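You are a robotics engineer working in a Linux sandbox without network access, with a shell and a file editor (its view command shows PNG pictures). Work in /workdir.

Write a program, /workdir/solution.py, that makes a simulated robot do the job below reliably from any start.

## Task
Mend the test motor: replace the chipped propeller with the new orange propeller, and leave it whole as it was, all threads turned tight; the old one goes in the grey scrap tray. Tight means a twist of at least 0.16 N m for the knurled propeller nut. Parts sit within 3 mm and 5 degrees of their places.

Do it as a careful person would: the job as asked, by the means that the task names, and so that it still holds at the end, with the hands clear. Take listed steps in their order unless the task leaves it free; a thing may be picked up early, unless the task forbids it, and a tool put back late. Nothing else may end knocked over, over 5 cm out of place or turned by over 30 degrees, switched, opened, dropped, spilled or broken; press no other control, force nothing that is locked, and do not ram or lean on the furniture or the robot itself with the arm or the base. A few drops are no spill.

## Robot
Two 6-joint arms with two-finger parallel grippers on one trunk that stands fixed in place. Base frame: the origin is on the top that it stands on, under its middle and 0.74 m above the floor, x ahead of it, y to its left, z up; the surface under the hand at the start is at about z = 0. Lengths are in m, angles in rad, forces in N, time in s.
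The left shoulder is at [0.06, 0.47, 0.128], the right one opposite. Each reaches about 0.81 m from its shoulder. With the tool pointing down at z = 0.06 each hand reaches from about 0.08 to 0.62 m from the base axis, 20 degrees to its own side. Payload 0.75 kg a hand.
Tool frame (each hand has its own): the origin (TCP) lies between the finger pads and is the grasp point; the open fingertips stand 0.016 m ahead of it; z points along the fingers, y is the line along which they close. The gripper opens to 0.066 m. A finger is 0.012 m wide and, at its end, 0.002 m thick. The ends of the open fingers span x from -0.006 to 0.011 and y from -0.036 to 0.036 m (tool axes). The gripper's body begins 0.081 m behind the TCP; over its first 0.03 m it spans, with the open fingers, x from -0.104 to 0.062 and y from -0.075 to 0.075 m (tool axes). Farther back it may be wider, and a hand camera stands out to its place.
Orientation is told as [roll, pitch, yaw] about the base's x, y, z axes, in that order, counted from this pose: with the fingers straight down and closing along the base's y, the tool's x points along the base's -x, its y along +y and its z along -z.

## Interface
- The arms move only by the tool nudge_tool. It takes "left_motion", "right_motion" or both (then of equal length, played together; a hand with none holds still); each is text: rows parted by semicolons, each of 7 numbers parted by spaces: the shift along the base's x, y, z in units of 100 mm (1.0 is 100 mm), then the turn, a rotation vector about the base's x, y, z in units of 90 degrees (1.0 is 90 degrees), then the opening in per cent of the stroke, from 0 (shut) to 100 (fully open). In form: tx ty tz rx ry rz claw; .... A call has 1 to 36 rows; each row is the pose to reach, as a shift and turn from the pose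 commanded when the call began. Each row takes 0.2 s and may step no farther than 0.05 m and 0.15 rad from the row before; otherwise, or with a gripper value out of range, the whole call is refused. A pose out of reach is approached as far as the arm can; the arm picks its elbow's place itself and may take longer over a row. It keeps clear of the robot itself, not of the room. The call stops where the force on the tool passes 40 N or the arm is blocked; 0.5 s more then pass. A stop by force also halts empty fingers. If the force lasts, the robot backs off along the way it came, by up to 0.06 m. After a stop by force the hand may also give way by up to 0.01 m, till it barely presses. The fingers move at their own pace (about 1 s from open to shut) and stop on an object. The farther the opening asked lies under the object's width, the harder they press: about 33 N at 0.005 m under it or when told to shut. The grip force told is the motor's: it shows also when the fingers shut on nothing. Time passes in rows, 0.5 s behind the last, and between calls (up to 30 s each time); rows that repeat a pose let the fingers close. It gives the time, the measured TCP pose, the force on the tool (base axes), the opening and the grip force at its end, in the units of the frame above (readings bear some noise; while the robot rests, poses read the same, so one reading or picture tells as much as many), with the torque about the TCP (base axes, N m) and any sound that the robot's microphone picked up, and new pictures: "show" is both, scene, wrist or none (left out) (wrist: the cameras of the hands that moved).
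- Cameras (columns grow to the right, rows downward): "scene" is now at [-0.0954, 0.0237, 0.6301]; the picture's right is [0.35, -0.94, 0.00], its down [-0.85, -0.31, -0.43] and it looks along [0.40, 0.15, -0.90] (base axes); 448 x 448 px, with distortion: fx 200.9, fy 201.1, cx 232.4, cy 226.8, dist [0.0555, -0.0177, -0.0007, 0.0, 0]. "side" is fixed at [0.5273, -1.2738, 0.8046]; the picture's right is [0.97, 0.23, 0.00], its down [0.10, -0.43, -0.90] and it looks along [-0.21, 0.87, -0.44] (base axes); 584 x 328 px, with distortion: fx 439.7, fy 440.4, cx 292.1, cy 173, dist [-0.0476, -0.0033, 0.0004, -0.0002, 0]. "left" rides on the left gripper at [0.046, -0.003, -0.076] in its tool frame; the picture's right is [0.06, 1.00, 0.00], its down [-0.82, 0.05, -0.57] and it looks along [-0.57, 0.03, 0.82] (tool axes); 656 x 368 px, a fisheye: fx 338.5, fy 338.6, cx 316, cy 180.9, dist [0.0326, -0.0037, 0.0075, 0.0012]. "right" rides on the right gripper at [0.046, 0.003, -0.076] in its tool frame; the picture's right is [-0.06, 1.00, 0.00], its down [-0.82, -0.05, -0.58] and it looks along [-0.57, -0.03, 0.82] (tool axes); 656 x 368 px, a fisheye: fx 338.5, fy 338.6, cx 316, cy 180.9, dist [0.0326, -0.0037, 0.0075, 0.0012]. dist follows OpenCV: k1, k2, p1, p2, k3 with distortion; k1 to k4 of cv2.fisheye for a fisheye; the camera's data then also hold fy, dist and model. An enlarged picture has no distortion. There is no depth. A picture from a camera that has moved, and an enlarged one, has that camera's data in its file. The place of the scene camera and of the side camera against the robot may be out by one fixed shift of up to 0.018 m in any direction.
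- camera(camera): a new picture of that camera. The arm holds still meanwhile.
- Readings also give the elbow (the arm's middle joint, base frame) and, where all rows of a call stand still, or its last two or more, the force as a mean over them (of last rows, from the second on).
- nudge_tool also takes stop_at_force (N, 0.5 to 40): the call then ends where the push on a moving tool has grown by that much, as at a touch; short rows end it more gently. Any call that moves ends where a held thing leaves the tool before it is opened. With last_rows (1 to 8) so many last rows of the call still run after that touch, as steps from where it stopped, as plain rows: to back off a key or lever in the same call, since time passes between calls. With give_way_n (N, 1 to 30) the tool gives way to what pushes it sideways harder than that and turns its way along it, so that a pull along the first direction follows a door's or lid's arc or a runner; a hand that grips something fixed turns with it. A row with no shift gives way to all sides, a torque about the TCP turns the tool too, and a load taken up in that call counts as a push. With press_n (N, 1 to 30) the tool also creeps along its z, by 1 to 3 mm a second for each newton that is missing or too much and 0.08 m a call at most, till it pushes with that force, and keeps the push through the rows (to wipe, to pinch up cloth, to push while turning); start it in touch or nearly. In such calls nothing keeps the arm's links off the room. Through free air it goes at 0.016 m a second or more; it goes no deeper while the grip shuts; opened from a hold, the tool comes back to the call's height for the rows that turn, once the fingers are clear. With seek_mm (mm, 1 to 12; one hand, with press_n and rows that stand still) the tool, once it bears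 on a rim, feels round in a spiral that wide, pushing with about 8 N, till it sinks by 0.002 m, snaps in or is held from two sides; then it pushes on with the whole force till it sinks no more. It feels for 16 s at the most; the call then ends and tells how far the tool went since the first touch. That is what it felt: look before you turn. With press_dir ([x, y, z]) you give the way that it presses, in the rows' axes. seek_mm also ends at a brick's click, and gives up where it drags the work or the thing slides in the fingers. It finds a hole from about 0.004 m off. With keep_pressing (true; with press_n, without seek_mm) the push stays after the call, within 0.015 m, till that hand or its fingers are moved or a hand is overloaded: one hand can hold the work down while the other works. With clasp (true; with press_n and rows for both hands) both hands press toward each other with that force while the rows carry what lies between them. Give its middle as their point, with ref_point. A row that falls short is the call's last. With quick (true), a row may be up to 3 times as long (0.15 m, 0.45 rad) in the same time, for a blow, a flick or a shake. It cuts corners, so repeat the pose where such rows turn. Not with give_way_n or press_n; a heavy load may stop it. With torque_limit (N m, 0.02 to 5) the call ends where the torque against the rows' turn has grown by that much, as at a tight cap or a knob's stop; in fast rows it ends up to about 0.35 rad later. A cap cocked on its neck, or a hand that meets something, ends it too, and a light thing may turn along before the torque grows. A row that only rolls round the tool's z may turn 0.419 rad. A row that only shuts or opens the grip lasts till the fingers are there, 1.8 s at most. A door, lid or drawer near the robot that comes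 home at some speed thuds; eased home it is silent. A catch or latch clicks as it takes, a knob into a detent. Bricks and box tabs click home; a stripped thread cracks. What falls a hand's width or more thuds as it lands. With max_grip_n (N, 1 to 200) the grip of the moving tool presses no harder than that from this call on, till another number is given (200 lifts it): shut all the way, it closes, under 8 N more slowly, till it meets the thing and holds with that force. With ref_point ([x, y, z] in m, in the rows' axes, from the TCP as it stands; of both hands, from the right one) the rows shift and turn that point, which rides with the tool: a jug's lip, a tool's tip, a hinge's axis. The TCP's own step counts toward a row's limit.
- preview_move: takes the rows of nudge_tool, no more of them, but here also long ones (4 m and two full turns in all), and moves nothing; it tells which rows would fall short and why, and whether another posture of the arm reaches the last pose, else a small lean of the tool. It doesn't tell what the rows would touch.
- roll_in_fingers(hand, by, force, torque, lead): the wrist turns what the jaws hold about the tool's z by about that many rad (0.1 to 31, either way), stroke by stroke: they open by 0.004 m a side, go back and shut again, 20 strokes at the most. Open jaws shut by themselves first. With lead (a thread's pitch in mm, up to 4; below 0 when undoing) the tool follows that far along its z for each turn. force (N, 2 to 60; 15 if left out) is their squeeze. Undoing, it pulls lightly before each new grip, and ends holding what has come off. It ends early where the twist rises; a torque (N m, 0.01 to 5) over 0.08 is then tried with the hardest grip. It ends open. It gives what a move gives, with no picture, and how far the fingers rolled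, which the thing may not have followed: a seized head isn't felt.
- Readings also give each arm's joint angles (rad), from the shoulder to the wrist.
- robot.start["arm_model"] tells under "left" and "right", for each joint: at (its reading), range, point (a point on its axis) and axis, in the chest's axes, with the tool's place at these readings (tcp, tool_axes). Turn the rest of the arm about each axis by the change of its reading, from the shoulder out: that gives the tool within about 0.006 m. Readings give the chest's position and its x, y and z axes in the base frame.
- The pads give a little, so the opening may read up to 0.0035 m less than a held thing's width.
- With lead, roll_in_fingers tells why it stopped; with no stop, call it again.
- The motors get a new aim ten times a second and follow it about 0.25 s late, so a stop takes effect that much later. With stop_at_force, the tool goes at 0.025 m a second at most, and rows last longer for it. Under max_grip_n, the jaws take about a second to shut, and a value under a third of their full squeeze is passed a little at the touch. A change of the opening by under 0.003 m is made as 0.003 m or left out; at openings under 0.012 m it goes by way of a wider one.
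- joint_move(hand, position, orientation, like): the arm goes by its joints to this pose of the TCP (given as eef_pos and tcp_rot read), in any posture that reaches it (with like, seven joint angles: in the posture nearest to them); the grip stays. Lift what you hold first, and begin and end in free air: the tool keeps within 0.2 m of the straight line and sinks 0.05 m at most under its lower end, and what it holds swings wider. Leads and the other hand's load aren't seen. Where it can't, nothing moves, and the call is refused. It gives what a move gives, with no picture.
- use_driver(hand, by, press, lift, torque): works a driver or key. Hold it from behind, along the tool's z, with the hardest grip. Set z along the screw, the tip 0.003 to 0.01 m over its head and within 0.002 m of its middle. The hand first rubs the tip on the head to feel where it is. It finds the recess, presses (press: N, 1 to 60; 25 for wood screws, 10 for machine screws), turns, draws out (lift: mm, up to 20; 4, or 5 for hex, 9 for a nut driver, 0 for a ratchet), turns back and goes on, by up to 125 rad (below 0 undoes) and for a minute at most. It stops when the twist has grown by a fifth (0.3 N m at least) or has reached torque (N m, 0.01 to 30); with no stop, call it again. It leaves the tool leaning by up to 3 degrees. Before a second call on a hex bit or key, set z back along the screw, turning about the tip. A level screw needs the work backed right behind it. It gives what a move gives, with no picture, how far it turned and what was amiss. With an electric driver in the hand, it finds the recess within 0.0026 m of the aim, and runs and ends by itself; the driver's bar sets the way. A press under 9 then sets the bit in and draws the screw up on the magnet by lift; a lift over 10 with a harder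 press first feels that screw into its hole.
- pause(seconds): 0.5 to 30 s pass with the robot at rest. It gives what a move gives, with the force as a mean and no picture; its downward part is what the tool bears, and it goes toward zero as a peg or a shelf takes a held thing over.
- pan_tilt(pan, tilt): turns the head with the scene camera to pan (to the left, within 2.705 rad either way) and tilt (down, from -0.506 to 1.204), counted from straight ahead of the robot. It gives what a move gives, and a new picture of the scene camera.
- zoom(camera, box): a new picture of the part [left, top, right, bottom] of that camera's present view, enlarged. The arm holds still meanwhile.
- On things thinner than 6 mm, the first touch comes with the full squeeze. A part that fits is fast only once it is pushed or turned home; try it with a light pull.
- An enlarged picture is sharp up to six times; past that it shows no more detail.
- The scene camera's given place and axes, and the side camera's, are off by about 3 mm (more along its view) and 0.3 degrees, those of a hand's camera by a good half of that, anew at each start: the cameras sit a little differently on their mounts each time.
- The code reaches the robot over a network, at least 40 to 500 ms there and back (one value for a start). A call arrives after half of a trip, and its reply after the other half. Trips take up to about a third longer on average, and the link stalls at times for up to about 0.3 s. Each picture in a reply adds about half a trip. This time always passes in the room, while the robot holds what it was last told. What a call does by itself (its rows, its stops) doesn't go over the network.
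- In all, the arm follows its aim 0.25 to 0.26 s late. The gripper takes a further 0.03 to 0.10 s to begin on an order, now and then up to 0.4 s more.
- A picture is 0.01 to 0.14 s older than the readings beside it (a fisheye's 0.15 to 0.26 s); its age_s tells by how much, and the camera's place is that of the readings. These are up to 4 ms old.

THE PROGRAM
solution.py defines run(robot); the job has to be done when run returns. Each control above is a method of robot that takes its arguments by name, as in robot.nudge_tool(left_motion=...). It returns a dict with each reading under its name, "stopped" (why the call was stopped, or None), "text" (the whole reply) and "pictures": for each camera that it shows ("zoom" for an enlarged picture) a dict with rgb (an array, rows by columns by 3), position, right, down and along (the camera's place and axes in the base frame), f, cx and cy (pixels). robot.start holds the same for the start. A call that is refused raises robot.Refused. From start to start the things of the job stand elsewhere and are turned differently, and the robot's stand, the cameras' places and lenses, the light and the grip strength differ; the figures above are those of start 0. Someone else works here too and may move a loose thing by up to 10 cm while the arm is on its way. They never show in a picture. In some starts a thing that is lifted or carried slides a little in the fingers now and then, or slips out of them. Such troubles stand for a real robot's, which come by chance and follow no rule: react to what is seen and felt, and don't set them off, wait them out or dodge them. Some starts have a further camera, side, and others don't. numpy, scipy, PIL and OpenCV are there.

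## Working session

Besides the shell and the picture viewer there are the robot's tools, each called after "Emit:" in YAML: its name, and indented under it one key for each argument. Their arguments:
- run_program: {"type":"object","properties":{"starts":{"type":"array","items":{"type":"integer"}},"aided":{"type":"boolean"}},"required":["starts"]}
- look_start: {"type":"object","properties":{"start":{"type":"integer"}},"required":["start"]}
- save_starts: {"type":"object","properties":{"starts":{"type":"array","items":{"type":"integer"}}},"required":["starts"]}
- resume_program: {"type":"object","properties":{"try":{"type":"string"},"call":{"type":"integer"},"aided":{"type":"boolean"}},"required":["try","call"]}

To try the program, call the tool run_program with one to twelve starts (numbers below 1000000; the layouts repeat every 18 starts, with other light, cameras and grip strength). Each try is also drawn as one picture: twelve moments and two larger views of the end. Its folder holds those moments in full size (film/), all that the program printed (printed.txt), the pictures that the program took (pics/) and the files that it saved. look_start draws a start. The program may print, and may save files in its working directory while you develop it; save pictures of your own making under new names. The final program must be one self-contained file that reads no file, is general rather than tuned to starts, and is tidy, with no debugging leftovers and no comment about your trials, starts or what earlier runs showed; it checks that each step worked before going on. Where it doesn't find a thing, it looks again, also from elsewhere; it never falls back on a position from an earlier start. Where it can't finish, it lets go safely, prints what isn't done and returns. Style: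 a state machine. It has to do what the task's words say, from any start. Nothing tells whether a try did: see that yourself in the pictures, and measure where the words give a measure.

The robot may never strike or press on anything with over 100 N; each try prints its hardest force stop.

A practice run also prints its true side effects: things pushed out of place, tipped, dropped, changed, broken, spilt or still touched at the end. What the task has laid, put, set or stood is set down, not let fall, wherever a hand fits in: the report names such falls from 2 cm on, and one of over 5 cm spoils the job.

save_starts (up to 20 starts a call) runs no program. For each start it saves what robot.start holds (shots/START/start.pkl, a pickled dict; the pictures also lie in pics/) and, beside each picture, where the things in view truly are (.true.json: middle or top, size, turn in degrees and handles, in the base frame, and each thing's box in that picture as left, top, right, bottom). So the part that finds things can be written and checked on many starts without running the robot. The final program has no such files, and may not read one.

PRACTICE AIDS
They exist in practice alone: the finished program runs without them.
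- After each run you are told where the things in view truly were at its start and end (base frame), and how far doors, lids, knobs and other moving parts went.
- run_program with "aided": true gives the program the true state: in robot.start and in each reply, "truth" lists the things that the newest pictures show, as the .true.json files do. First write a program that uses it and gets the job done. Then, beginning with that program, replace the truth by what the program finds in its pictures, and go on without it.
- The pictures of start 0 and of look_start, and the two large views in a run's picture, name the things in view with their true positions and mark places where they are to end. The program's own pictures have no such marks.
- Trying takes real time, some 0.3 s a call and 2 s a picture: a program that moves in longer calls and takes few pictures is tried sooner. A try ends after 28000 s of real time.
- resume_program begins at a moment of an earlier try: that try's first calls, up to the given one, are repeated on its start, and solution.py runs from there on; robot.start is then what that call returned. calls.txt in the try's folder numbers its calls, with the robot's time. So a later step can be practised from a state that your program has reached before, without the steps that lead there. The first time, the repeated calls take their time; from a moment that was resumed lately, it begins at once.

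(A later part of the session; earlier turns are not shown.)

View /workdir/runs/079_start914/film.png

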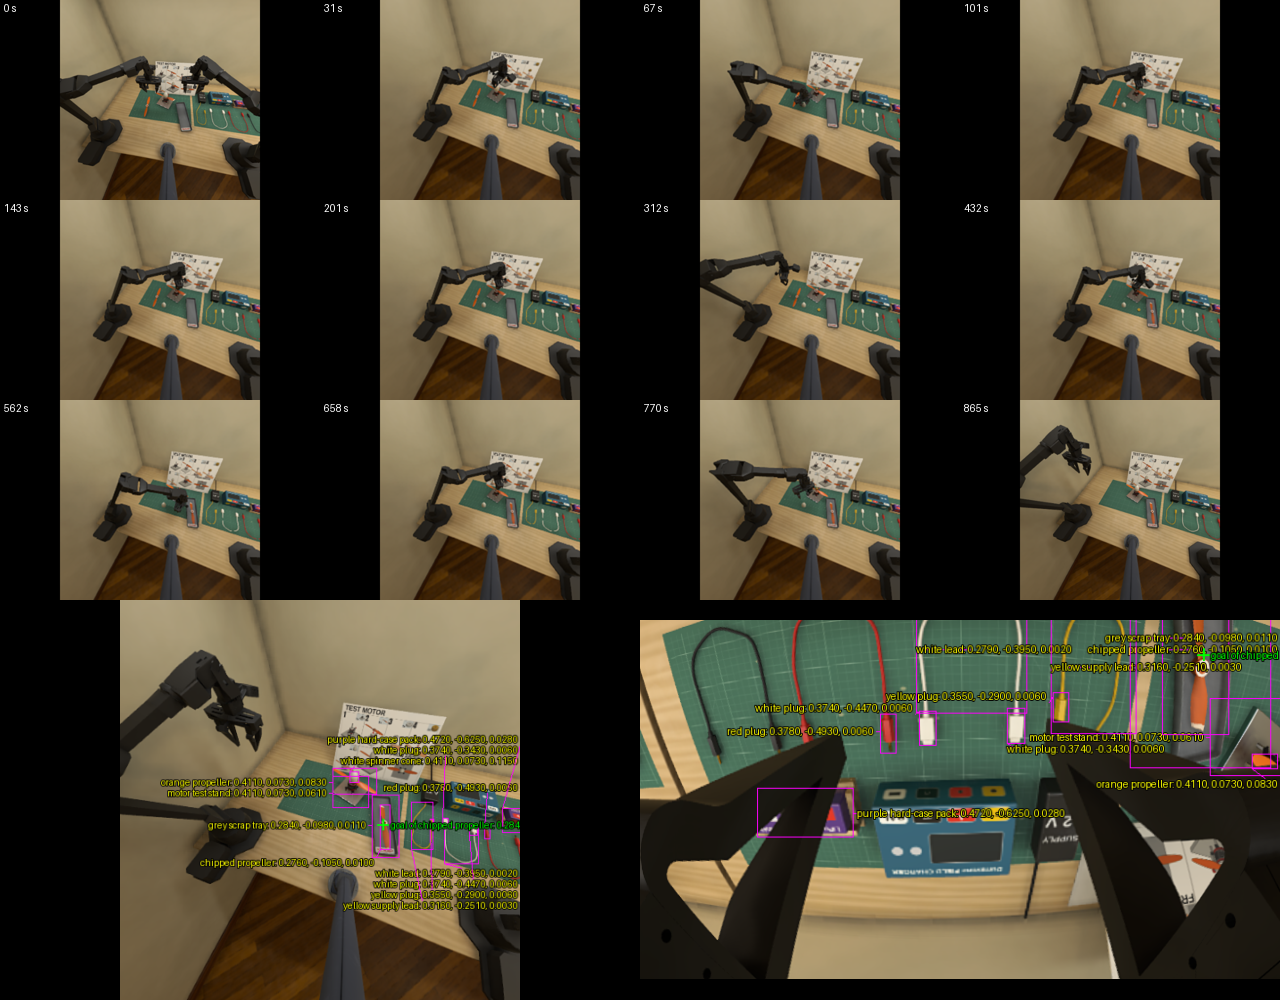

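```bash
cd /workdir/runs; ls 079_start914/pics | grep png | tail -70 | tr '\n' ' '; echo; grep -n -E "def (screw_on|tighten|inspect|snap_on|turn_nut|check_)" ../solution.py; sed -n 1780,1905p ../solution.py
```

```text
275_zoom.png 281_left.png 282_zoom.png 286_left.png 287_zoom.png 297_left.png 303_left.png 307_left.png 308_zoom.png 319_left.png 320_zoom.png 321_zoom.png 325_left.png 326_zoom.png 354_left.png 355_zoom.png 360_left.png 364_left.png 365_zoom.png 371_zoom.png 375_left.png 380_left.png 384_left.png 385_zoom.png 399_left.png 400_zoom.png 401_zoom.png 405_left.png 406_zoom.png 430_left.png 431_zoom.png 437_left.png 441_left.png 442_zoom.png 457_left.png 458_zoom.png 459_zoom.png 463_left.png 464_zoom.png 484_left.png 485_zoom.png 491_left.png 492_zoom.png 499_left.png 500_zoom.png 508_left.png 509_zoom.png 515_left.png 516_zoom.png 523_left.png 524_zoom.png 530_left.png 531_zoom.png 539_left.png 540_zoom.png 550_left.png 551_zoom.png 558_left.png 559_zoom.png 577_left.png 584_left.png 589_left.png 605_left.png 606_zoom.png 610_left.png 625_left.png 626_zoom.png 627_left.png 664_left.png 667_zoom.png 
1510:    def check_hold(self):
1787:    def snap_on(self, spinner):
1863:    def screw_on(self, nut):
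1877:    def tighten(self):
1992:    def inspect(self, _):
        if arm.slide(self.tool_for(at(aim, SHAFT_TIP - 0.005), axes), axes, step=0.0025):
            arm.slide(self.tool_for(at(aim, seat), axes), axes, step=0.004)
        if arm.place[2] < self.tool_for(at(aim, seat + 0.004), axes)[2]:
            return True
        arm.slide(self.tool_for(at(aim, SHAFT_TIP + 0.008), axes), axes, step=0.006)
        return False

    def snap_on(self, spinner):
        """Press the spinner home with the fingertips on its dome."""
        arm, axes = self.arm, tool_axes(*self.stance)
        if "snap" not in arm.heard:
            self.over_motor(0.165, *self.stance)
            self.see_shaft()
            arm.grip(0.016, FULL_GRIP)
            place = self.top_on_motor(spinner) - 0.002 * UP - axes @ PINCH
            arm.settle(at(place, arm.place[2]), axes, within=0.0008, height=0.004)
            arm.slide(place - 0.003 * UP, axes)
            arm.press(34, until="snap")
            self.open_for(spinner)
            self.rise()
        self.snapped = "snap" in arm.heard
        if not self.snapped:
            raise Trouble("it does not snap home")

    def straddle_nut(self, roll):
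        """Set the open fingers round the nut, and note how high it stands.

        A stroke draws the stand toward the fingers' turning axis, so that is set a little toward where it first stood.
        """
        arm, nut = self.arm, self.nut
        yaw = roll + bearing(self.stand - arm.place_error - arm.shoulder)
        if arm.place[2] > 0.135 or abs(arm.joints[ROLL] - roll) > 0.3:
            self.open_for(nut)
            self.over_motor(0.15, yaw, 0.0)
            self.eyes.look()
            self.see_shaft()
            place = at(self.stand, TURNING_HEIGHT + self.nut_rise / 2 + 0.002)
            if not arm.slide(place, arm.reaching(place, yaw, limit=TURNING_STRETCH), step=0.008):
                raise Trouble("the fingers met something")
        self.eyes.look()
        heights = nut.seat + nut.height + np.arange(-0.001, NUT_RUN + 0.002, 0.0005)
        height, score = ring_on_shaft(self.see_shaft(0.003), nut.rings, self.stand, heights)
        if score > 0.5:
            self.nut_rise = float(np.clip(height - nut.seat - nut.height, 0, NUT_RUN))
        self.home = self.stand if self.home is None else self.home
        homeward = np.clip(0.7 * (self.home - self.stand), -0.001, 0.001)
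        place = at(self.stand + homeward, TURNING_HEIGHT + self.nut_rise / 2)
        arm.settle(place, arm.reaching(place, yaw, limit=TURNING_STRETCH), within=0.0008, height=0.0015, tries=14)

    def grip_nut(self, force):
        self.arm.grip(0, force)
        if not self.holds(self.nut) or apart(self.arm.place, self.stand) > 0.004:
            raise Trouble("the fingers missed the nut")
        self.nut_state = "loose"

    def let_go_of_nut(self):
        if not self.holds(self.nut):
            raise Trouble("the fingers have slipped off the nut")
        self.arm.grip(self.nut.width + 0.01)

    def stroke(self, start, force, **options):
        """Turn the nut through the wrist's range and swing the open fingers back; gives whether it was stopped."""
        arm = self.arm
        self.grip_nut(force)
        stopped = arm.roll(-start, **options)
        rise = (arm.joints[ROLL] - start) / (2 * math.pi) * THREAD_PITCH
        self.nut_rise = float(np.clip(self.nut_rise + rise, 0, NUT_RUN))
        self.let_go_of_nut()
        arm.roll(start)
        return stopped

    def unscrew(self, nut):
        for _ in range(14):
            self.straddle_nut(-STROKE_END)
            risen = self.nut_rise > NUT_RUN - 0.0015
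            if self.stroke(-STROKE_END, FULL_GRIP if self.nut_rise < 0.0015 else 15):
                raise Trouble("the turn was stopped")
            self.turns_undone += STROKE_END / math.pi
            if risen and self.turns_undone > NUT_RUN / THREAD_PITCH + 0.5:
                self.nut_state = "free"
                return
        raise Trouble("the nut does not rise")

    def screw_on(self, nut):
        self.turns_undone = 0.0
        for _ in range(14):
            self.straddle_nut(STROKE_END)
            if self.nut_state == "free" and self.nut_rise < 0.002:
                nut.upside_down = True
                raise Trouble("it has not caught the thread")
            stopped = self.stroke(STROKE_END, 15, pace=0.2 if self.nut_rise < 0.0025 else 0.41, torque_limit=0.09)
            if stopped and self.nut_rise < 0.002 and self.tighten():
                self.nut_state = "tight"
                self.over_motor(0.165, *self.stance)
                return self.see_blades(self.eyes.look())
        raise Trouble("the nut does not come tight")

    def tighten(self):
        """Turn the seated nut in small steps till it takes the twist; gives whether it did."""
        arm, idle, twists = self.arm, [], []
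        self.straddle_nut(STROKE_END)
        for _ in range(4):
            arm.roll(arm.aim[ROLL] - 0.05)
            idle.append(arm.twist)
        self.grip_nut(FULL_GRIP)
        for _ in range(24):
            arm.roll(arm.aim[ROLL] - 0.05)
            twists.append(arm.twist - np.mean(idle[1:]))
            if len(twists) > 1 and min(twists[-2:]) > TIGHT_AIM:
                break
        self.let_go_of_nut()
        return np.mean(sorted(twists)[-2:]) > TIGHT

    def scrap(self, part):
        arm, eyes = self.arm, self.eyes
        self.rise()
        before = eyes.overview(self.tray[0], 0.26)
        self.see_tray(before, self.tray[0], 0.12)
        middle, along = self.tray
        yaw = nearest(along, 0, math.pi) + self.hold_skew
        spot = middle + 0.004 * heading(nearest(along + math.pi / 2, bearing(middle - arm.shoulder), math.pi))
        self.travel(at(spot, 0.1), yaw, self.hold_pitch, along)
        self.check_hold()
        yaw = nearest(along, 0, math.pi) + self.hold_skew
        axes = arm.reaching(at(spot, 0.065), yaw, self.hold_pitch, along)
        arm.settle(self.tool_for(at(spot, 0.04), axes), axes, within=0.003, height=0.005)
```

```bash
cd /workdir/runs; cat > /tmp/sheet.py <<'P'
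import sys,glob,os,json
import numpy as np, cv2
run=sys.argv[1]
rows=[]
for d in sorted(glob.glob(f'/workdir/runs/{run}_*')):
    z=sorted(glob.glob(d+'/pics/*_zoom.png'))
    row=[]
    for f in [z[-4],z[-3],z[-2],z[-1]]:
        im=cv2.imread(f); im=cv2.resize(im,(240,200),interpolation=cv2.INTER_AREA)
        cv2.putText(im,d[-3:]+' '+os.path.basename(f)[:3],(3,14),0,0.5,(0,255,255),1)
        row.append(im)
    rows.append(np.hstack(row))
h=len(rows)//2
cv2.imwrite('/tmp/sheet.png',np.hstack([np.vstack(rows[:h]),np.vstack(rows[h:])]))
P
python3 /tmp/sheet.py 079; sed -n 1905,2005p ../solution.py
```

```text
        arm.settle(self.tool_for(at(spot, 0.04), axes), axes, within=0.003, height=0.005)
        eyes.look()
        near_end = middle + 0.11 * heading(nearest(along, bearing(before.place - middle), math.pi))
        if likeness(before, eyes.overview(middle, 0.26), near_end, 0.045) < 0.5:
            raise Trouble("the tray has moved")
        lean = np.linalg.norm(turn_of(axes @ tool_axes(yaw, self.hold_pitch).T))
        arm.slide(self.tool_for(at(spot, TRAY_FLOOR + 0.001 + 0.012 * lean), axes), axes, step=0.006)
        self.release(0.008)
        part.place, part.yaw, self.lost = self.on_floor(spot), along, part
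        arm.go(arm.place - 0.04 * axes[:, 2], axes, pace=0.01)
        top, score = part.find(eyes.look(), part.place + part.height * UP, 0.022, cell=0.0004)
        self.rise()
        if score < 0.6 or not self.in_tray(top):
            raise Trouble("it does not show in the tray")
        part.place, self.lost, self.scrapped = self.on_floor(top), None, True

    def views_round(self, near, radius, start):
        """Pictures from the head of the places on a circle that lie ahead and about within reach."""
        for turn in start + np.linspace(0, 2 * math.pi, max(1, round(radius / 0.035)), endpoint=False):
            middle = near + radius * heading(turn)
            if not radius or middle[0] > -0.05 and apart(middle, self.arm.shoulder) < 0.72:
                self.rest()
                yield self.eyes.overview(middle, 0.15), middle

    def lookouts(self, near, start):
        """Pictures of a place and its surroundings, of what the motor hides, then farther off; each with its middle."""
        for radius in (0, 0.22):
            yield from self.views_round(near, radius, start)
        for middle in (near, self.stand)[:1 + (apart(near, self.stand) > 0.08)]:
            for yaw in start + np.arange(3) * 2 * math.pi / 3:
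                place = at(np.clip(middle[:2], [0.3, -1], self.eyes.mat[1] + [-0.05, 0.02]), 0.22) - 0.04 * heading(yaw)
                if abs(self.arm.roll_for(place, yaw)) < STROKE_END:
                    self.travel(place, yaw)
                    yield self.eyes.look(), middle
        yield from self.views_round(near, 0.42, start)

    def likely_places(self, part, view, middle):
        """Where a picture seems to show a part, the likeliest first."""
        found, hubs = [], [other.place for other in self.lying_about(part) if other.has_blades]
        for step in np.mgrid[-2:3, -2:3].reshape(2, -1).T:
            guess = self.on_floor(middle + at(0.055 * step, 0))
            if view.shows(view.project(guess)):
                seen, score = part.lie(view, guess, 0.04, cell=0.0007)
                score *= 1.0 if seen.tilt else part.tint_fit(view, seen.place + part.height * UP)
                if score > 0.6 and all(apart(seen.place, hub) > 0.02 for hub in hubs):
                    found.append((score, *self.on_floor(seen.place)))
        return [np.array(entry[1:]) for entry in sorted(found, reverse=True)]

    def take_stock(self, but):
        """Bring up to date where the things are that a falling part may have knocked."""
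        self.rest()
        self.see_tray(self.eyes.overview(self.tray[0], 0.26), self.tray[0], 0.12)
        for part in self.lying_about(but):
            view = self.eyes.overview(part.place, 0.15)
            seen, score = part.lie(view, part.place, 0.04, cell=0.0007)
            if score > 0.7:
                part.place = self.on_floor(seen.place)
                part.yaw = blade_direction(view, part.place + part.height / 2 * UP)[0] if part.has_blades else seen.yaw

    def search(self, part):
        near, tried, visit = part.place, [], self.visits[State.SEARCH, part]
        dropped, self.dropped = self.dropped, False
        if (dropped or visit > 1 or apart(near, self.stand) < 0.06) and self.mount(part):
            return
        if dropped:
            self.take_stock(part)
        for view, middle in self.lookouts(near, 0.7 * visit):
            for place in self.likely_places(part, view, middle)[:4]:
                if all(apart(place, other) > 0.006 for other in tried) and apart(place, self.stand) > 0.03:
                    tried.append(place)
                    if self.confirm(part, place):
                        self.lost, self.scrapped = None, self.in_tray(part.place) if part is self.old else self.scrapped
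                        return
        part.place = near
        raise Trouble("it cannot be found")

    def confirm(self, part, place):
        """Take a closer look at a part's likely place, unless that has to wait till something is out of the way."""
        part.place = place
        if self.on_motor and any(self.under_blades(place, yaw) for yaw in (self.blade_yaw, self.on_motor[0].yaw)):
            return True
        try:
            return self.sight(part) is not None
        except Trouble as trouble:
            print(f"While looking for the {part.name}: {trouble}")
            return self.crowding(part) is not None or bool(self.on_motor) and self.on_plate(part.place)

    def inspect(self, _):
        self.over_motor(0.17, *self.stance)
        self.see_blades(self.see_shaft())
        self.rest()
        old = self.old
        top, score = old.find(self.eyes.overview(old.place, 0.14), old.place + old.height * UP, 0.03, cell=0.0006)
        if (score < 0.55 or not self.in_tray(top)) and self.visits[State.INSPECT, None] == 1:
            self.lost = old
            raise Trouble("the chipped propeller does not show in the tray")
        self.inspected = not self.crooked


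def run(robot):
    Job(robot).work()
```

View /tmp/sheet.png

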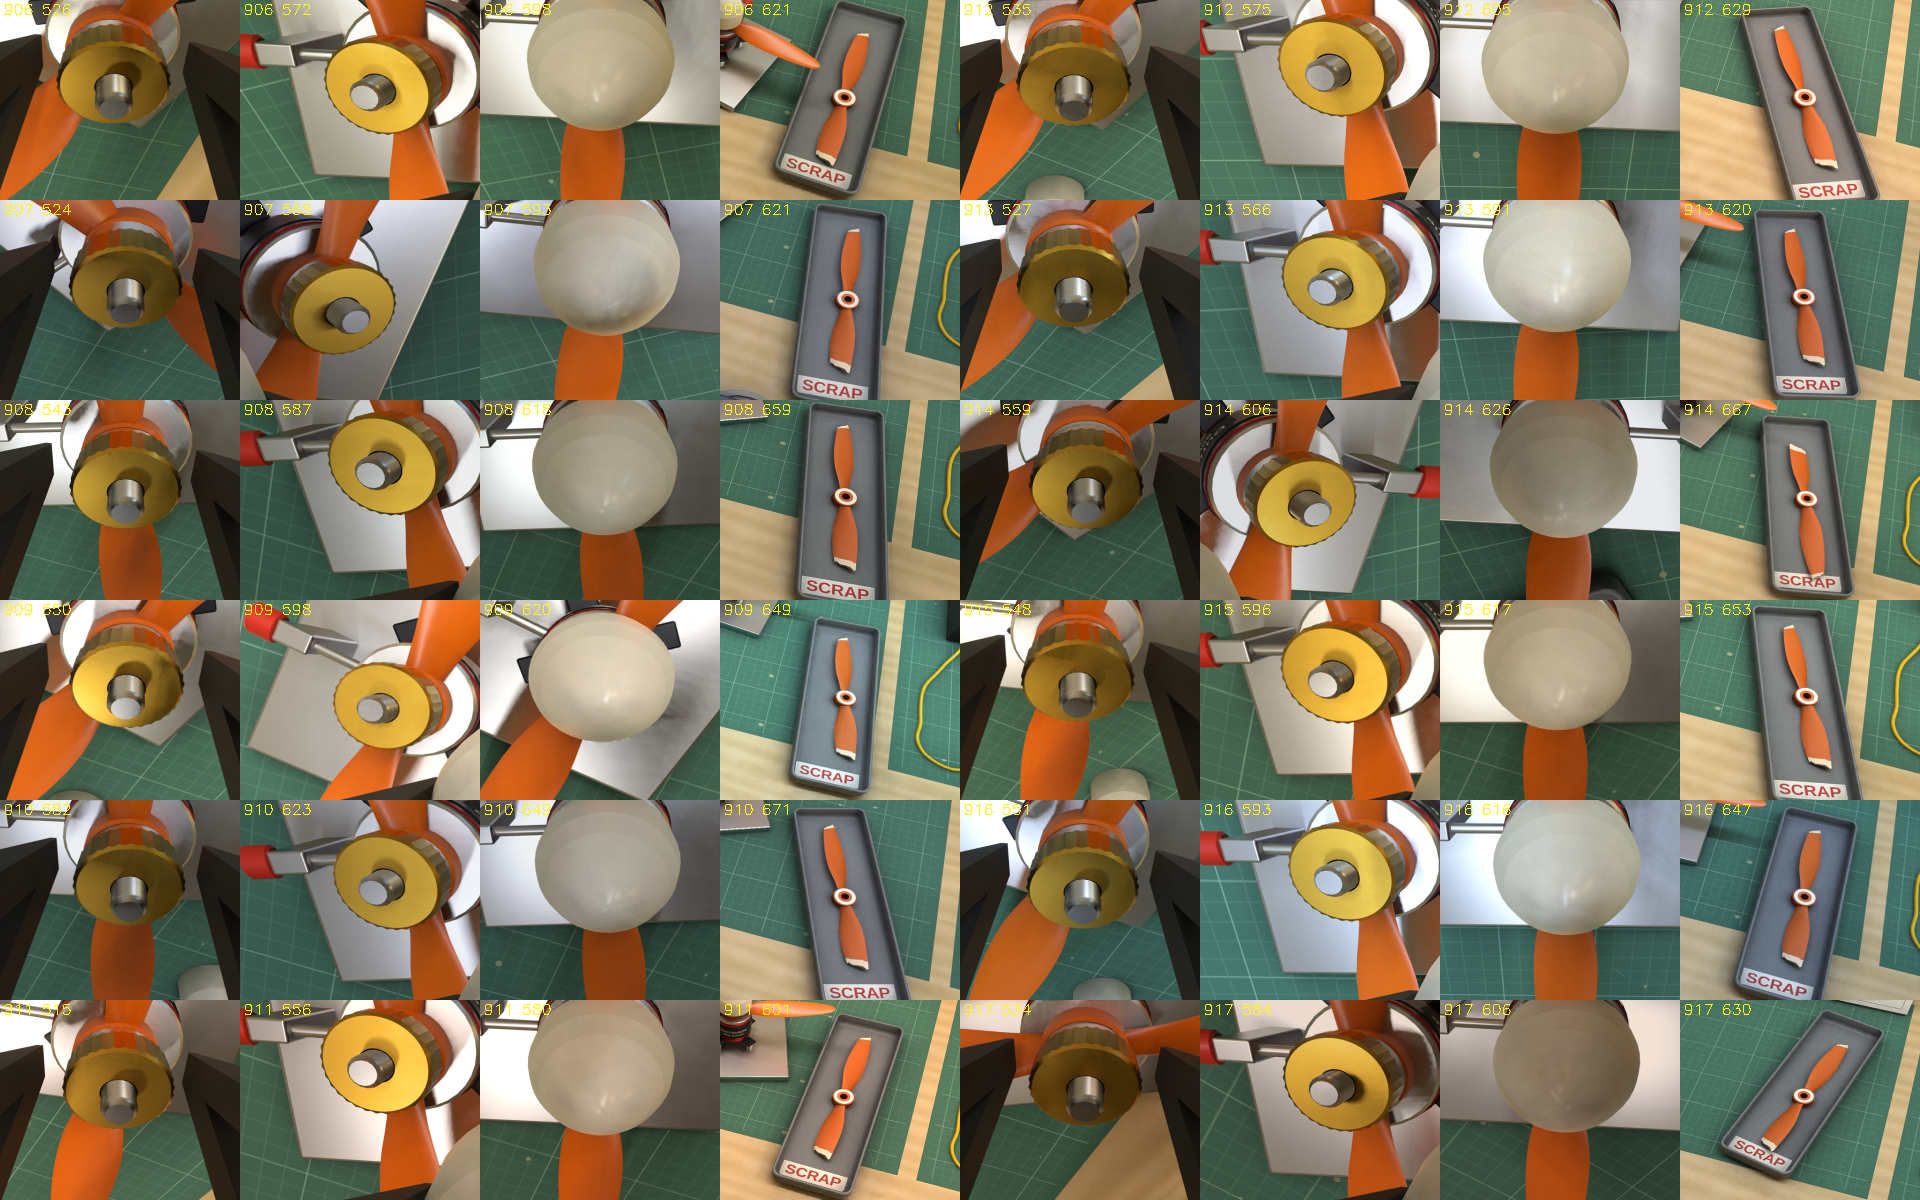

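```bash
cd /workdir/runs; cat > /tmp/sheet2.py <<'P'
import sys,glob,os,json
import numpy as np, cv2
run=sys.argv[1]
rows=[]
for d in sorted(glob.glob(f'/workdir/runs/{run}_*')):
    z=sorted(glob.glob(d+'/pics/*_zoom.png'))
    row=[]
    for f in z[-20:-8]:
        im=cv2.imread(f); im=cv2.resize(im,(150,120),interpolation=cv2.INTER_AREA)
        cv2.putText(im,d[-3:]+' '+os.path.basename(f)[:3],(3,12),0,0.4,(0,255,255),1)
        row.append(im)
    rows.append(np.hstack(row))
cv2.imwrite('/tmp/sheet2.png',np.vstack(rows))
P
python3 /tmp/sheet2.py 079; cmp 079_start906/solution.py ../solution.py && echo same; grep -n "TIGHT" ../solution.py
```

```text
same
1029:TIGHT, TIGHT_AIM = 0.17, 0.19            # N m
1888:            if len(twists) > 1 and min(twists[-2:]) > TIGHT_AIM:
1891:        return np.mean(sorted(twists)[-2:]) > TIGHT
```

View /tmp/sheet2.png

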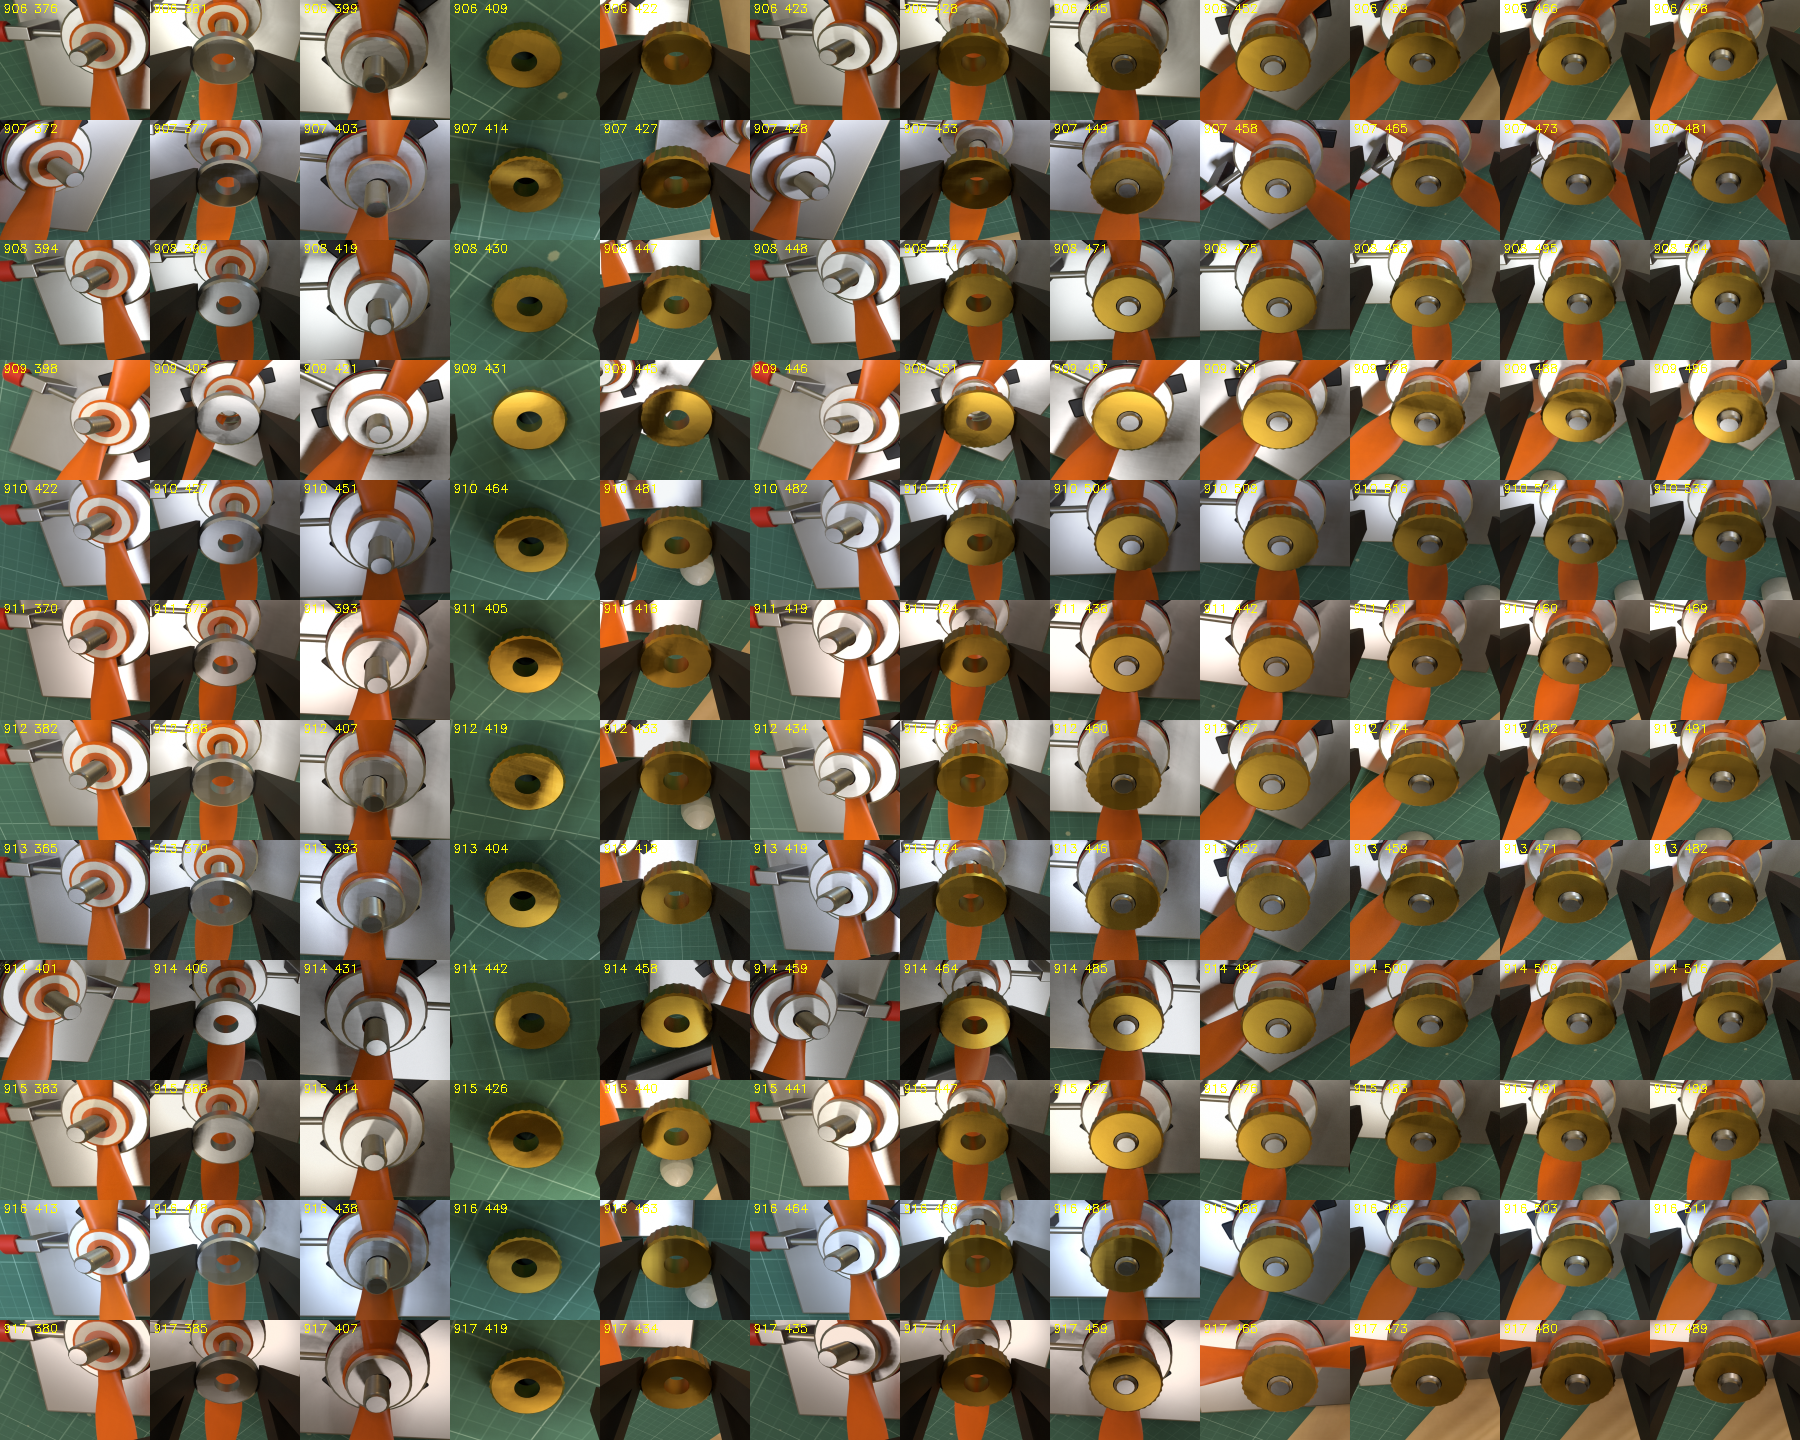

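Emit:
run_program:
  starts: [918,919,920,921,922,923]

```text
start 918: the program ran to its end; ended at 978 s after 563 calls; force stops 0; side effects: none; picture: runs/080_start918/film.png
truly, at the start (base frame, m): motor test stand middle [0.325, 0.084, 0.061], turned -130.0 degrees; orange propeller middle [0.293, 0.359, 0.006], turned -160.0 degrees; white spinner cone middle [0.325, 0.084, 0.115], turned -130.0 degrees; chipped propeller middle [0.331, 0.091, 0.083], turned -130.0 degrees; scrap top [0.219, -0.121, 0.004], turned -94.0 degrees; grey scrap tray middle [0.219, -0.121, 0.011], turned -94.0 degrees; yellow supply lead middle [0.266, -0.251, 0.003]; leaflet middle [0.573, 0.117, 0.133], turned -95.0 degrees; yellow plug middle [0.305, -0.29, 0.006], turned -90.0 degrees; white plug middle [0.324, -0.343, 0.006], turned -90.0 degrees
truly, at the end (base frame, m): motor test stand middle [0.325, 0.084, 0.061], turned -130.0 degrees; orange propeller middle [0.325, 0.085, 0.083], turned 51.0 degrees; white spinner cone middle [0.325, 0.084, 0.115], turned -128.0 degrees; chipped propeller middle [0.227, -0.127, 0.01], turned 178.0 degrees; scrap top [0.219, -0.121, 0.004], turned -94.0 degrees; white plug middle [0.324, -0.447, 0.006], turned -90.0 degrees; white lead middle [0.229, -0.395, 0.002]; red plug middle [0.328, -0.493, 0.006], turned -90.0 degrees; white plug middle [0.324, -0.343, 0.006], turned -90.0 degrees; yellow plug middle [0.305, -0.29, 0.006], turned -90.0 degrees; yellow supply lead middle [0.266, -0.251, 0.003]; purple hard-case pack middle [0.422, -0.625, 0.028], turned -90.0 degrees; grey scrap tray middle [0.219, -0.121, 0.011], turned -94.0 degrees
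The motor is mended.

start 919: the program ran to its end; ended at 145 s after 82 calls; force stops 0; side effects: none; picture: runs/080_start919/film.png
truly, at the start (base frame, m): motor test stand middle [0.273, 0.125, 0.061], turned -114.0 degrees; orange propeller middle [0.361, 0.307, 0.006], turned -30.0 degrees; white spinner cone middle [0.273, 0.125, 0.115], turned -114.0 degrees; chipped propeller middle [0.277, 0.134, 0.083], turned -114.0 degrees; scrap top [0.241, -0.099, 0.004], turned -62.0 degrees; red plug middle [0.378, -0.493, 0.006], turned -90.0 degrees; white plug middle [0.374, -0.447, 0.006], turned -90.0 degrees; white plug middle [0.374, -0.343, 0.006], turned -90.0 degrees; purple hard-case pack middle [0.472, -0.625, 0.028], turned -90.0 degrees; white lead middle [0.279, -0.395, 0.002]; yellow plug middle [0.355, -0.29, 0.006], turned -90.0 degrees; yellow supply lead middle [0.316, -0.251, 0.003]; leaflet middle [0.621, 0.043, 0.133], turned -93.0 degrees
truly, at the end (base frame, m): motor test stand middle [0.273, 0.125, 0.061], turned -114.0 degrees; orange propeller middle [0.361, 0.307, 0.006], turned -30.0 degrees; white spinner cone middle [0.273, 0.125, 0.115], turned -114.0 degrees; chipped propeller middle [0.277, 0.134, 0.083], turned -114.0 degrees; scrap top [0.241, -0.099, 0.004], turned -62.0 degrees; red plug middle [0.378, -0.493, 0.006], turned -90.0 degrees; white plug middle [0.374, -0.447, 0.006], turned -90.0 degrees; white plug middle [0.374, -0.343, 0.006], turned -90.0 degrees; white lead middle [0.279, -0.395, 0.002]; purple hard-case pack middle [0.472, -0.625, 0.028], turned -90.0 degrees; yellow plug middle [0.355, -0.29, 0.006], turned -90.0 degrees; yellow supply lead middle [0.316, -0.251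, 0.003]
SURVEY: the hand's camera does not show the stand on its mat
SURVEY: the hand's camera does not show the stand on its mat
SURVEY: the hand's camera does not show the stand on its mat
SURVEY: the hand's camera does not show the stand on its mat
SURVEY: the hand's camera does not show the stand on its mat
SURVEY: the hand's camera does not show the stand on its mat
SURVEY: the hand's camera does not show the stand on its mat
SURVEY: the hand's camera does not show the stand on its mat
SURVEY: the hand's camera does not show the stand on its mat
SURVEY: the hand's camera does not show the stand on its mat
Not done: the new propeller is not on the motor; the chipped propeller is not in the tray; the spinner has not snapped home.

start 920: the program ran to its end; ended at 2055 s after 1072 calls; force stops 1, the hardest at 40 N; side effects: none; picture: runs/080_start920/film.png
truly, at the start (base frame, m): motor test stand middle [0.376, 0.106, 0.061], turned -44.0 degrees; orange propeller middle [0.288, 0.234, 0.006], turned 177.0 degrees; white spinner cone middle [0.376, 0.106, 0.115], turned -44.0 degrees; chipped propeller middle [0.369, 0.113, 0.083], turned -44.0 degrees; scrap top [0.215, -0.078, 0.004], turned -105.0 degrees; grey scrap tray middle [0.215, -0.078, 0.011], turned -105.0 degrees; yellow supply lead middle [0.266, -0.201, 0.003]; leaflet middle [0.593, 0.125, 0.133], turned -91.0 degrees; yellow plug middle [0.305, -0.24, 0.006], turned -90.0 degrees; white plug middle [0.324, -0.293, 0.006], turned -90.0 degrees; white lead middle [0.229, -0.345, 0.002]; white plug middle [0.324, -0.397, 0.006], turned -90.0 degrees
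truly, at the end (base frame, m): motor test stand middle [0.376, 0.105, 0.061], turned -44.0 degrees; orange propeller middle [0.375, 0.106, 0.083], turned -44.0 degrees; white spinner cone middle [0.376, 0.105, 0.115], turned -42.0 degrees; chipped propeller middle [0.222, -0.083, 0.01], turned 167.0 degrees; scrap top [0.215, -0.078, 0.004], turned -105.0 degrees; red plug middle [0.328, -0.443, 0.006], turned -90.0 degrees; white plug middle [0.324, -0.397, 0.006], turned -90.0 degrees; white lead middle [0.229, -0.345, 0.002]; white plug middle [0.324, -0.293, 0.006], turned -90.0 degrees; purple hard-case pack middle [0.422, -0.575, 0.028], turned -90.0 degrees; yellow plug middle [0.305, -0.24, 0.006], turned -90.0 degrees; yellow supply lead middle [0.266, -0.201, 0.003]; grey scrap tray middle [0.215, -0.078, 0.011], turned -105.0 degrees
PUT_ON (washer): a move was stopped (stopped in row 11 (left hand): the held thing left the tool; the commanded pose is now the measured one)
While looking for the washer: a move was stopped (stopped in row 19 (left hand): the force on the tool passed its limit at 40 N (the readings are from after the stop); the commanded pose is now the measured one)
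PICK_UP (washer): it is not where it was
While looking for the washer: the hand cannot get at that place
While looking for the washer: the hand cannot get at that place
While looking for the washer: the hand cannot get at that place
While looking for the washer: the hand cannot get at that place
While looking for the washer: the hand cannot get at that place
PICK_UP (washer): it is not where it was
While looking for the washer: the hand cannot get at that place
While looking for the washer: the hand cannot get at that place
SEARCH (washer): a move was stopped (stopped in row 11 (left hand): the arm was blocked (hand on something outside); the commanded pose is now the measured one)
While looking for the washer: a move was stopped (stopped in row 16 (left hand): the arm was blocked (hand on something outside); the commanded pose is now the measured one)
While looking for the washer: the hand cannot get at that place
While looking for the washer: the hand cannot get at that place
PICK_UP (washer): it is not where it was
The motor is mended.

start 921: the program ran to its end; ended at 926 s after 578 calls; force stops 0; side effects: none; picture: runs/080_start921/film.png
truly, at the start (base frame, m): motor test stand middle [0.255, 0.153, 0.061], turned -86.0 degrees; orange propeller middle [0.361, 0.317, 0.006], turned 153.0 degrees; white spinner cone middle [0.255, 0.153, 0.115], turned -86.0 degrees; chipped propeller middle [0.254, 0.163, 0.083], turned -86.0 degrees; scrap top [0.226, -0.038, 0.004], turned -87.0 degrees; white plug middle [0.324, -0.447, 0.006], turned -90.0 degrees; red plug middle [0.328, -0.493, 0.006], turned -90.0 degrees; purple hard-case pack middle [0.422, -0.625, 0.028], turned -90.0 degrees; white plug middle [0.324, -0.343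, 0.006], turned -90.0 degrees; white lead middle [0.229, -0.395, 0.002]; yellow plug middle [0.305, -0.29, 0.006], turned -90.0 degrees; yellow supply lead middle [0.266, -0.251, 0.003]
truly, at the end (base frame, m): motor test stand middle [0.254, 0.154, 0.061], turned -86.0 degrees; orange propeller middle [0.254, 0.153, 0.083], turned -86.0 degrees; white spinner cone middle [0.254, 0.154, 0.115], turned -84.0 degrees; chipped propeller middle [0.233, -0.04, 0.01], turned -178.0 degrees; scrap top [0.226, -0.038, 0.004], turned -87.0 degrees; white plug middle [0.324, -0.447, 0.006], turned -90.0 degrees; red plug middle [0.328, -0.493, 0.006], turned -90.0 degrees; purple hard-case pack middle [0.422, -0.625, 0.028], turned -90.0 degrees; white plug middle [0.324, -0.343, 0.006], turned -90.0 degrees; white lead middle [0.229, -0.395, 0.002]; yellow plug middle [0.305, -0.29, 0.006], turned -90.0 degrees; yellow supply lead middle [0.266, -0.251, 0.003]
The motor is mended.

start 922: the program ran to its end; ended at 849 s after 630 calls; force stops 0; side effects: none; picture: runs/080_start922/film.png
truly, at the start (base frame, m): motor test stand middle [0.431, 0.086, 0.061], turned -88.0 degrees; orange propeller middle [0.457, 0.284, 0.006], turned -99.0 degrees; white spinner cone middle [0.431, 0.086, 0.115], turned -88.0 degrees; chipped propeller middle [0.431, 0.096, 0.083], turned -88.0 degrees; scrap top [0.287, -0.06, 0.004], turned -97.0 degrees; grey scrap tray middle [0.287, -0.06, 0.011], turned -97.0 degrees; yellow supply lead middle [0.316, -0.251, 0.003]; yellow plug middle [0.355, -0.29, 0.006], turned -90.0 degrees; leaflet middle [0.636, -0.004, 0.133], turned -87.0 degrees; white plug middle [0.374, -0.343, 0.006], turned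 -90.0 degrees; white lead middle [0.279, -0.395, 0.002]; white plug middle [0.374, -0.447, 0.006], turned -90.0 degrees
truly, at the end (base frame, m): motor test stand middle [0.43, 0.086, 0.061], turned -89.0 degrees; orange propeller middle [0.43, 0.086, 0.083], turned 91.0 degrees; white spinner cone middle [0.43, 0.086, 0.115], turned -87.0 degrees; chipped propeller middle [0.297, -0.064, 0.01], turned 174.0 degrees; scrap top [0.287, -0.06, 0.004], turned -97.0 degrees; white lead middle [0.279, -0.395, 0.002]; white plug middle [0.374, -0.447, 0.006], turned -90.0 degrees; red plug middle [0.378, -0.493, 0.006], turned -90.0 degrees; white plug middle [0.374, -0.343, 0.006], turned -90.0 degrees; yellow plug middle [0.355, -0.29, 0.006], turned -90.0 degrees; yellow supply lead middle [0.316, -0.251, 0.003]; purple hard-case pack middle [0.472, -0.625, 0.028], turned -90.0 degrees
The motor is mended.

start 923: the program ran to its end; ended at 728 s after 605 calls; force stops 0; side effects: none; picture: runs/080_start923/film.png
truly, at the start (base frame, m): motor test stand middle [0.388, 0.048, 0.061], turned -82.0 degrees; orange propeller middle [0.255, 0.214, 0.006], turned 178.0 degrees; white spinner cone middle [0.388, 0.048, 0.115], turned -82.0 degrees; chipped propeller middle [0.386, 0.058, 0.083], turned -82.0 degrees; scrap top [0.194, -0.119, 0.004], turned -84.0 degrees; grey scrap tray middle [0.194, -0.119, 0.011], turned -84.0 degrees; yellow supply lead middle [0.266, -0.251, 0.003]; leaflet middle [0.597, 0.072, 0.133], turned -92.0 degrees; yellow plug middle [0.305, -0.29, 0.006], turned -90.0 degrees; white plug middle [0.324, -0.343, 0.006], turned -90.0 degrees; white lead middle [0.229, -0.395, 0.002]
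truly, at the end (base frame, m): motor test stand middle [0.387, 0.049, 0.061], turned -82.0 degrees; orange propeller middle [0.387, 0.049, 0.083], turned -83.0 degrees; white spinner cone middle [0.387, 0.049, 0.115], turned -84.0 degrees; chipped propeller middle [0.204, -0.119, 0.01], turned -173.0 degrees; scrap top [0.194, -0.12, 0.004], turned -84.0 degrees; white plug middle [0.324, -0.447, 0.006], turned -90.0 degrees; white lead middle [0.229, -0.395, 0.002]; red plug middle [0.328, -0.493, 0.006], turned -90.0 degrees; white plug middle [0.324, -0.343, 0.006], turned -90.0 degrees; yellow plug middle [0.305, -0.29, 0.006], turned -90.0 degrees; yellow supply lead middle [0.266, -0.251, 0.003]; purple hard-case pack middle [0.422, -0.625, 0.028], turned -90.0 degrees; grey scrap tray middle [0.194, -0.12, 0.011], turned -84.0 degrees
The motor is mended.
```

```bash
cd /workdir/runs; ls 080_start919/pics | grep png | tr '\n' ' '; echo; grep -n "does not show the stand on its mat" ../solution.py; grep -n "^class \|^def \|    def " ../solution.py | awk -F: '{printf "%s:%s; ", $1, $2}' | sed 's/    def //g; s/(self[^)]*)//g' | cut -c1-6000
```

```text
000_left.png 000_right.png 000_scene.png 000_side.png 006_scene.png 007_zoom.png 011_left.png 016_scene.png 017_zoom.png 021_left.png 026_scene.png 027_zoom.png 031_left.png 036_scene.png 037_zoom.png 041_left.png 046_scene.png 047_zoom.png 051_left.png 056_scene.png 057_zoom.png 061_left.png 066_scene.png 067_zoom.png 071_left.png 076_scene.png 077_zoom.png 081_left.png 086_scene.png 087_zoom.png 091_left.png 095_scene.png 096_zoom.png 099_left.png 
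1660:            raise Trouble("the hand's camera does not show the stand on its mat")
20:class Trouble(Exception); 26:def turn_by(vector); 30:def turn_of(matrix); 34:def tool_axes(yaw, pitch=0.0); 39:def yaw_of(axes); 43:def pitch_of(axes); 47:def heading(yaw); 51:def unit(vectors); 55:def bearing(vector); 59:def nearest(angle, to=0.0, period=2 * math.pi); 63:def at(place, z); 67:def apart(a, b); 71:def box_gap(points, place, yaw, box); 79:def robust_fit(residuals, scale, prior, start=None); 94:class View; 97:__init__; 109:pixels; 127:project; 130:rays; 138:shows; 141:along_ray; 146:outline; 153:def sample(image, pixels, border=cv2.BORDER_REPLICATE); 158:class Plan; 161:__init__; 169:draw; 172:distance; 175:best; 180:def is_green(rgb); 190:def grid_lines(view); 198:def grid_patches(view, lines, on_mat, cells); 215:def on_table(view, change, rays); 221:def move_view(view, change); 225:def match_line_spacing(view, lines, on_mat); 242:residuals(x); 250:def match_line_places(view, lines, on_mat); 268:def match_coarse_lines(view, lines, on_mat); 281:def register(view, on_mat); 300:def peak_offset(before, peak, after); 304:def fit_edges(view, model, prior, reaches, rising=False); 327:def polyline(corners, counts); 336:def rectangle(centre, yaw, half_length, half_width); 342:def circles(centre, radii, count=72); 348:def edge_field(view, plan); 356:def mean_over(layer, cell, points, weights=1.0); 364:def votes(field, cell, points, tangents); 381:def orangeness(rgb); 386:def redness(rgb); 391:def greyness(rgb); 396:def tint_round(view, bore, radius); 402:def is_black(rgb); 406:def finger_offset(view, place, axes); 408:model(x); 418:def find_rectangle(view, guess, span, halves, yaws, cell, solid=False); 423:edges(middle, yaw); 440:model(x); 448:def find_plate(view, guess, span, yaw=None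); 457:def find_lock(view, stand, yaw); 465:def blade_points(yaw, radii); 469:def blade_direction(view, hub); 474:mean_at(layer, points, yaws); 487:def propeller_candidates(view, guess, span, count=5); 505:def ring_votes(view, radii, guess, span, cell); 511:def find_ring(view, radii, guess, span, slack=0.0, cell=0.00025); 522:def ring_on_shaft(view, radii, axis, heights); 530:def ring_tilt(view, radii, middle, hinge); 534:model(x); 543:def ring_edges(bore, radius, height); 553:def middle_height(shape, tilt); 558:def tipped_edges(view, shape, place, yaw, tilt); 568:def find_tipped(view, shape, guess, span, slack, cell); 573:best(near, span, yaw, tilt); 586:model(x); 593:def countersink(view, middle, bore); 604:def spinner_outline(view, top); 613:def find_spinner(view, guess, span, slack=0.0); 627:def likeness(before, after, place, half); 646:class Arm; 652:__init__; 669:note; 670:    read(name); 680:come_to_rest; 687:place; 691:axes; 694:forward; 705:solve; 716:posture; 723:wrist; 727:stretch; 730:elbow_side; 737:reaching; 747:can_take; 754:roll_for; 758:lags; 765:send; 780:take_aim; 791:follow; 811:sparing; 822:go; 850:settle; 862:slide; 878:press; 887:grip; 896:roll; 912:class Eyes; 915:__init__; 925:on_mat; 928:measure_mount; 936:hand_view; 947:look; 959:zoom; 967:close_up; 973:head_view; 978:turn_head; 982:overview; 986:correct_head; 992:register_head; 1000:find_mat; 1049:def hand_points(width); 1062:def standing_off(place, axes); 1067:def pinching(underside, axes); 1073:class Part; 1088:has_blades; 1092:is_ring; 1096:shape; 1100:tallness; 1104:grip_widths; 1109:box; 1112:find; 1118:recognise; 1123:tint_fit; 1130:lie; 1143:class State(Enum); 1160:class Job; 1163:__init__; 1183:next_step; 1215:work; 1230:recover; 1249:give_up; 1265:rise; 1271:travel; 1280:hover; 1287:back_away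; 1295:rest; 1298:mat_in_view; 1305:lying_about; 1308:obstacles; 1321:hindrance; 1340:reaches; 1346:approach); 1360:way_to; 1365:crowding; 1367:    gap(other); 1378:choose_stance; 1390:free_spot; 1405:tipping_spot; 1407:    turns(yaw); 1426:see_shaft; 1446:see_blades; 1457:on_plate; 1460:under_blades; 1463:in_tray; 1466:on_floor; 1470:sight; 1489:mount; 1507:holds; 1510:check_hold; 1525:tool_for; 1529:top_on_motor; 1534:open_for; 1538:grasp; 1556:grasp_tipped; 1562:release; 1568:lift; 1588:lay_down; 1609:swing; 1616:tip_down; 1624:over_motor); 1634:survey; 1671:park_other_arm; 1679:see_tray; 1685:see_propeller; 1693:take_off; 1717:set_aside; 1721:pick_up; 1729:lay_flat; 1737:turn_over; 1754:put_on; 1768:thread; 1787:snap_on; 1804:straddle_nut; 1829:grip_nut; 1835:let_go_of_nut; 1840:stroke; 1851:unscrew; 1863:screw_on; 1877:tighten; 1893:scrap; 1921:views_round; 1929:lookouts; 1941:likely_places; 1953:take_stock; 1964:search; 1981:confirm; 1992:inspect; 2004:def run(robot); 
```

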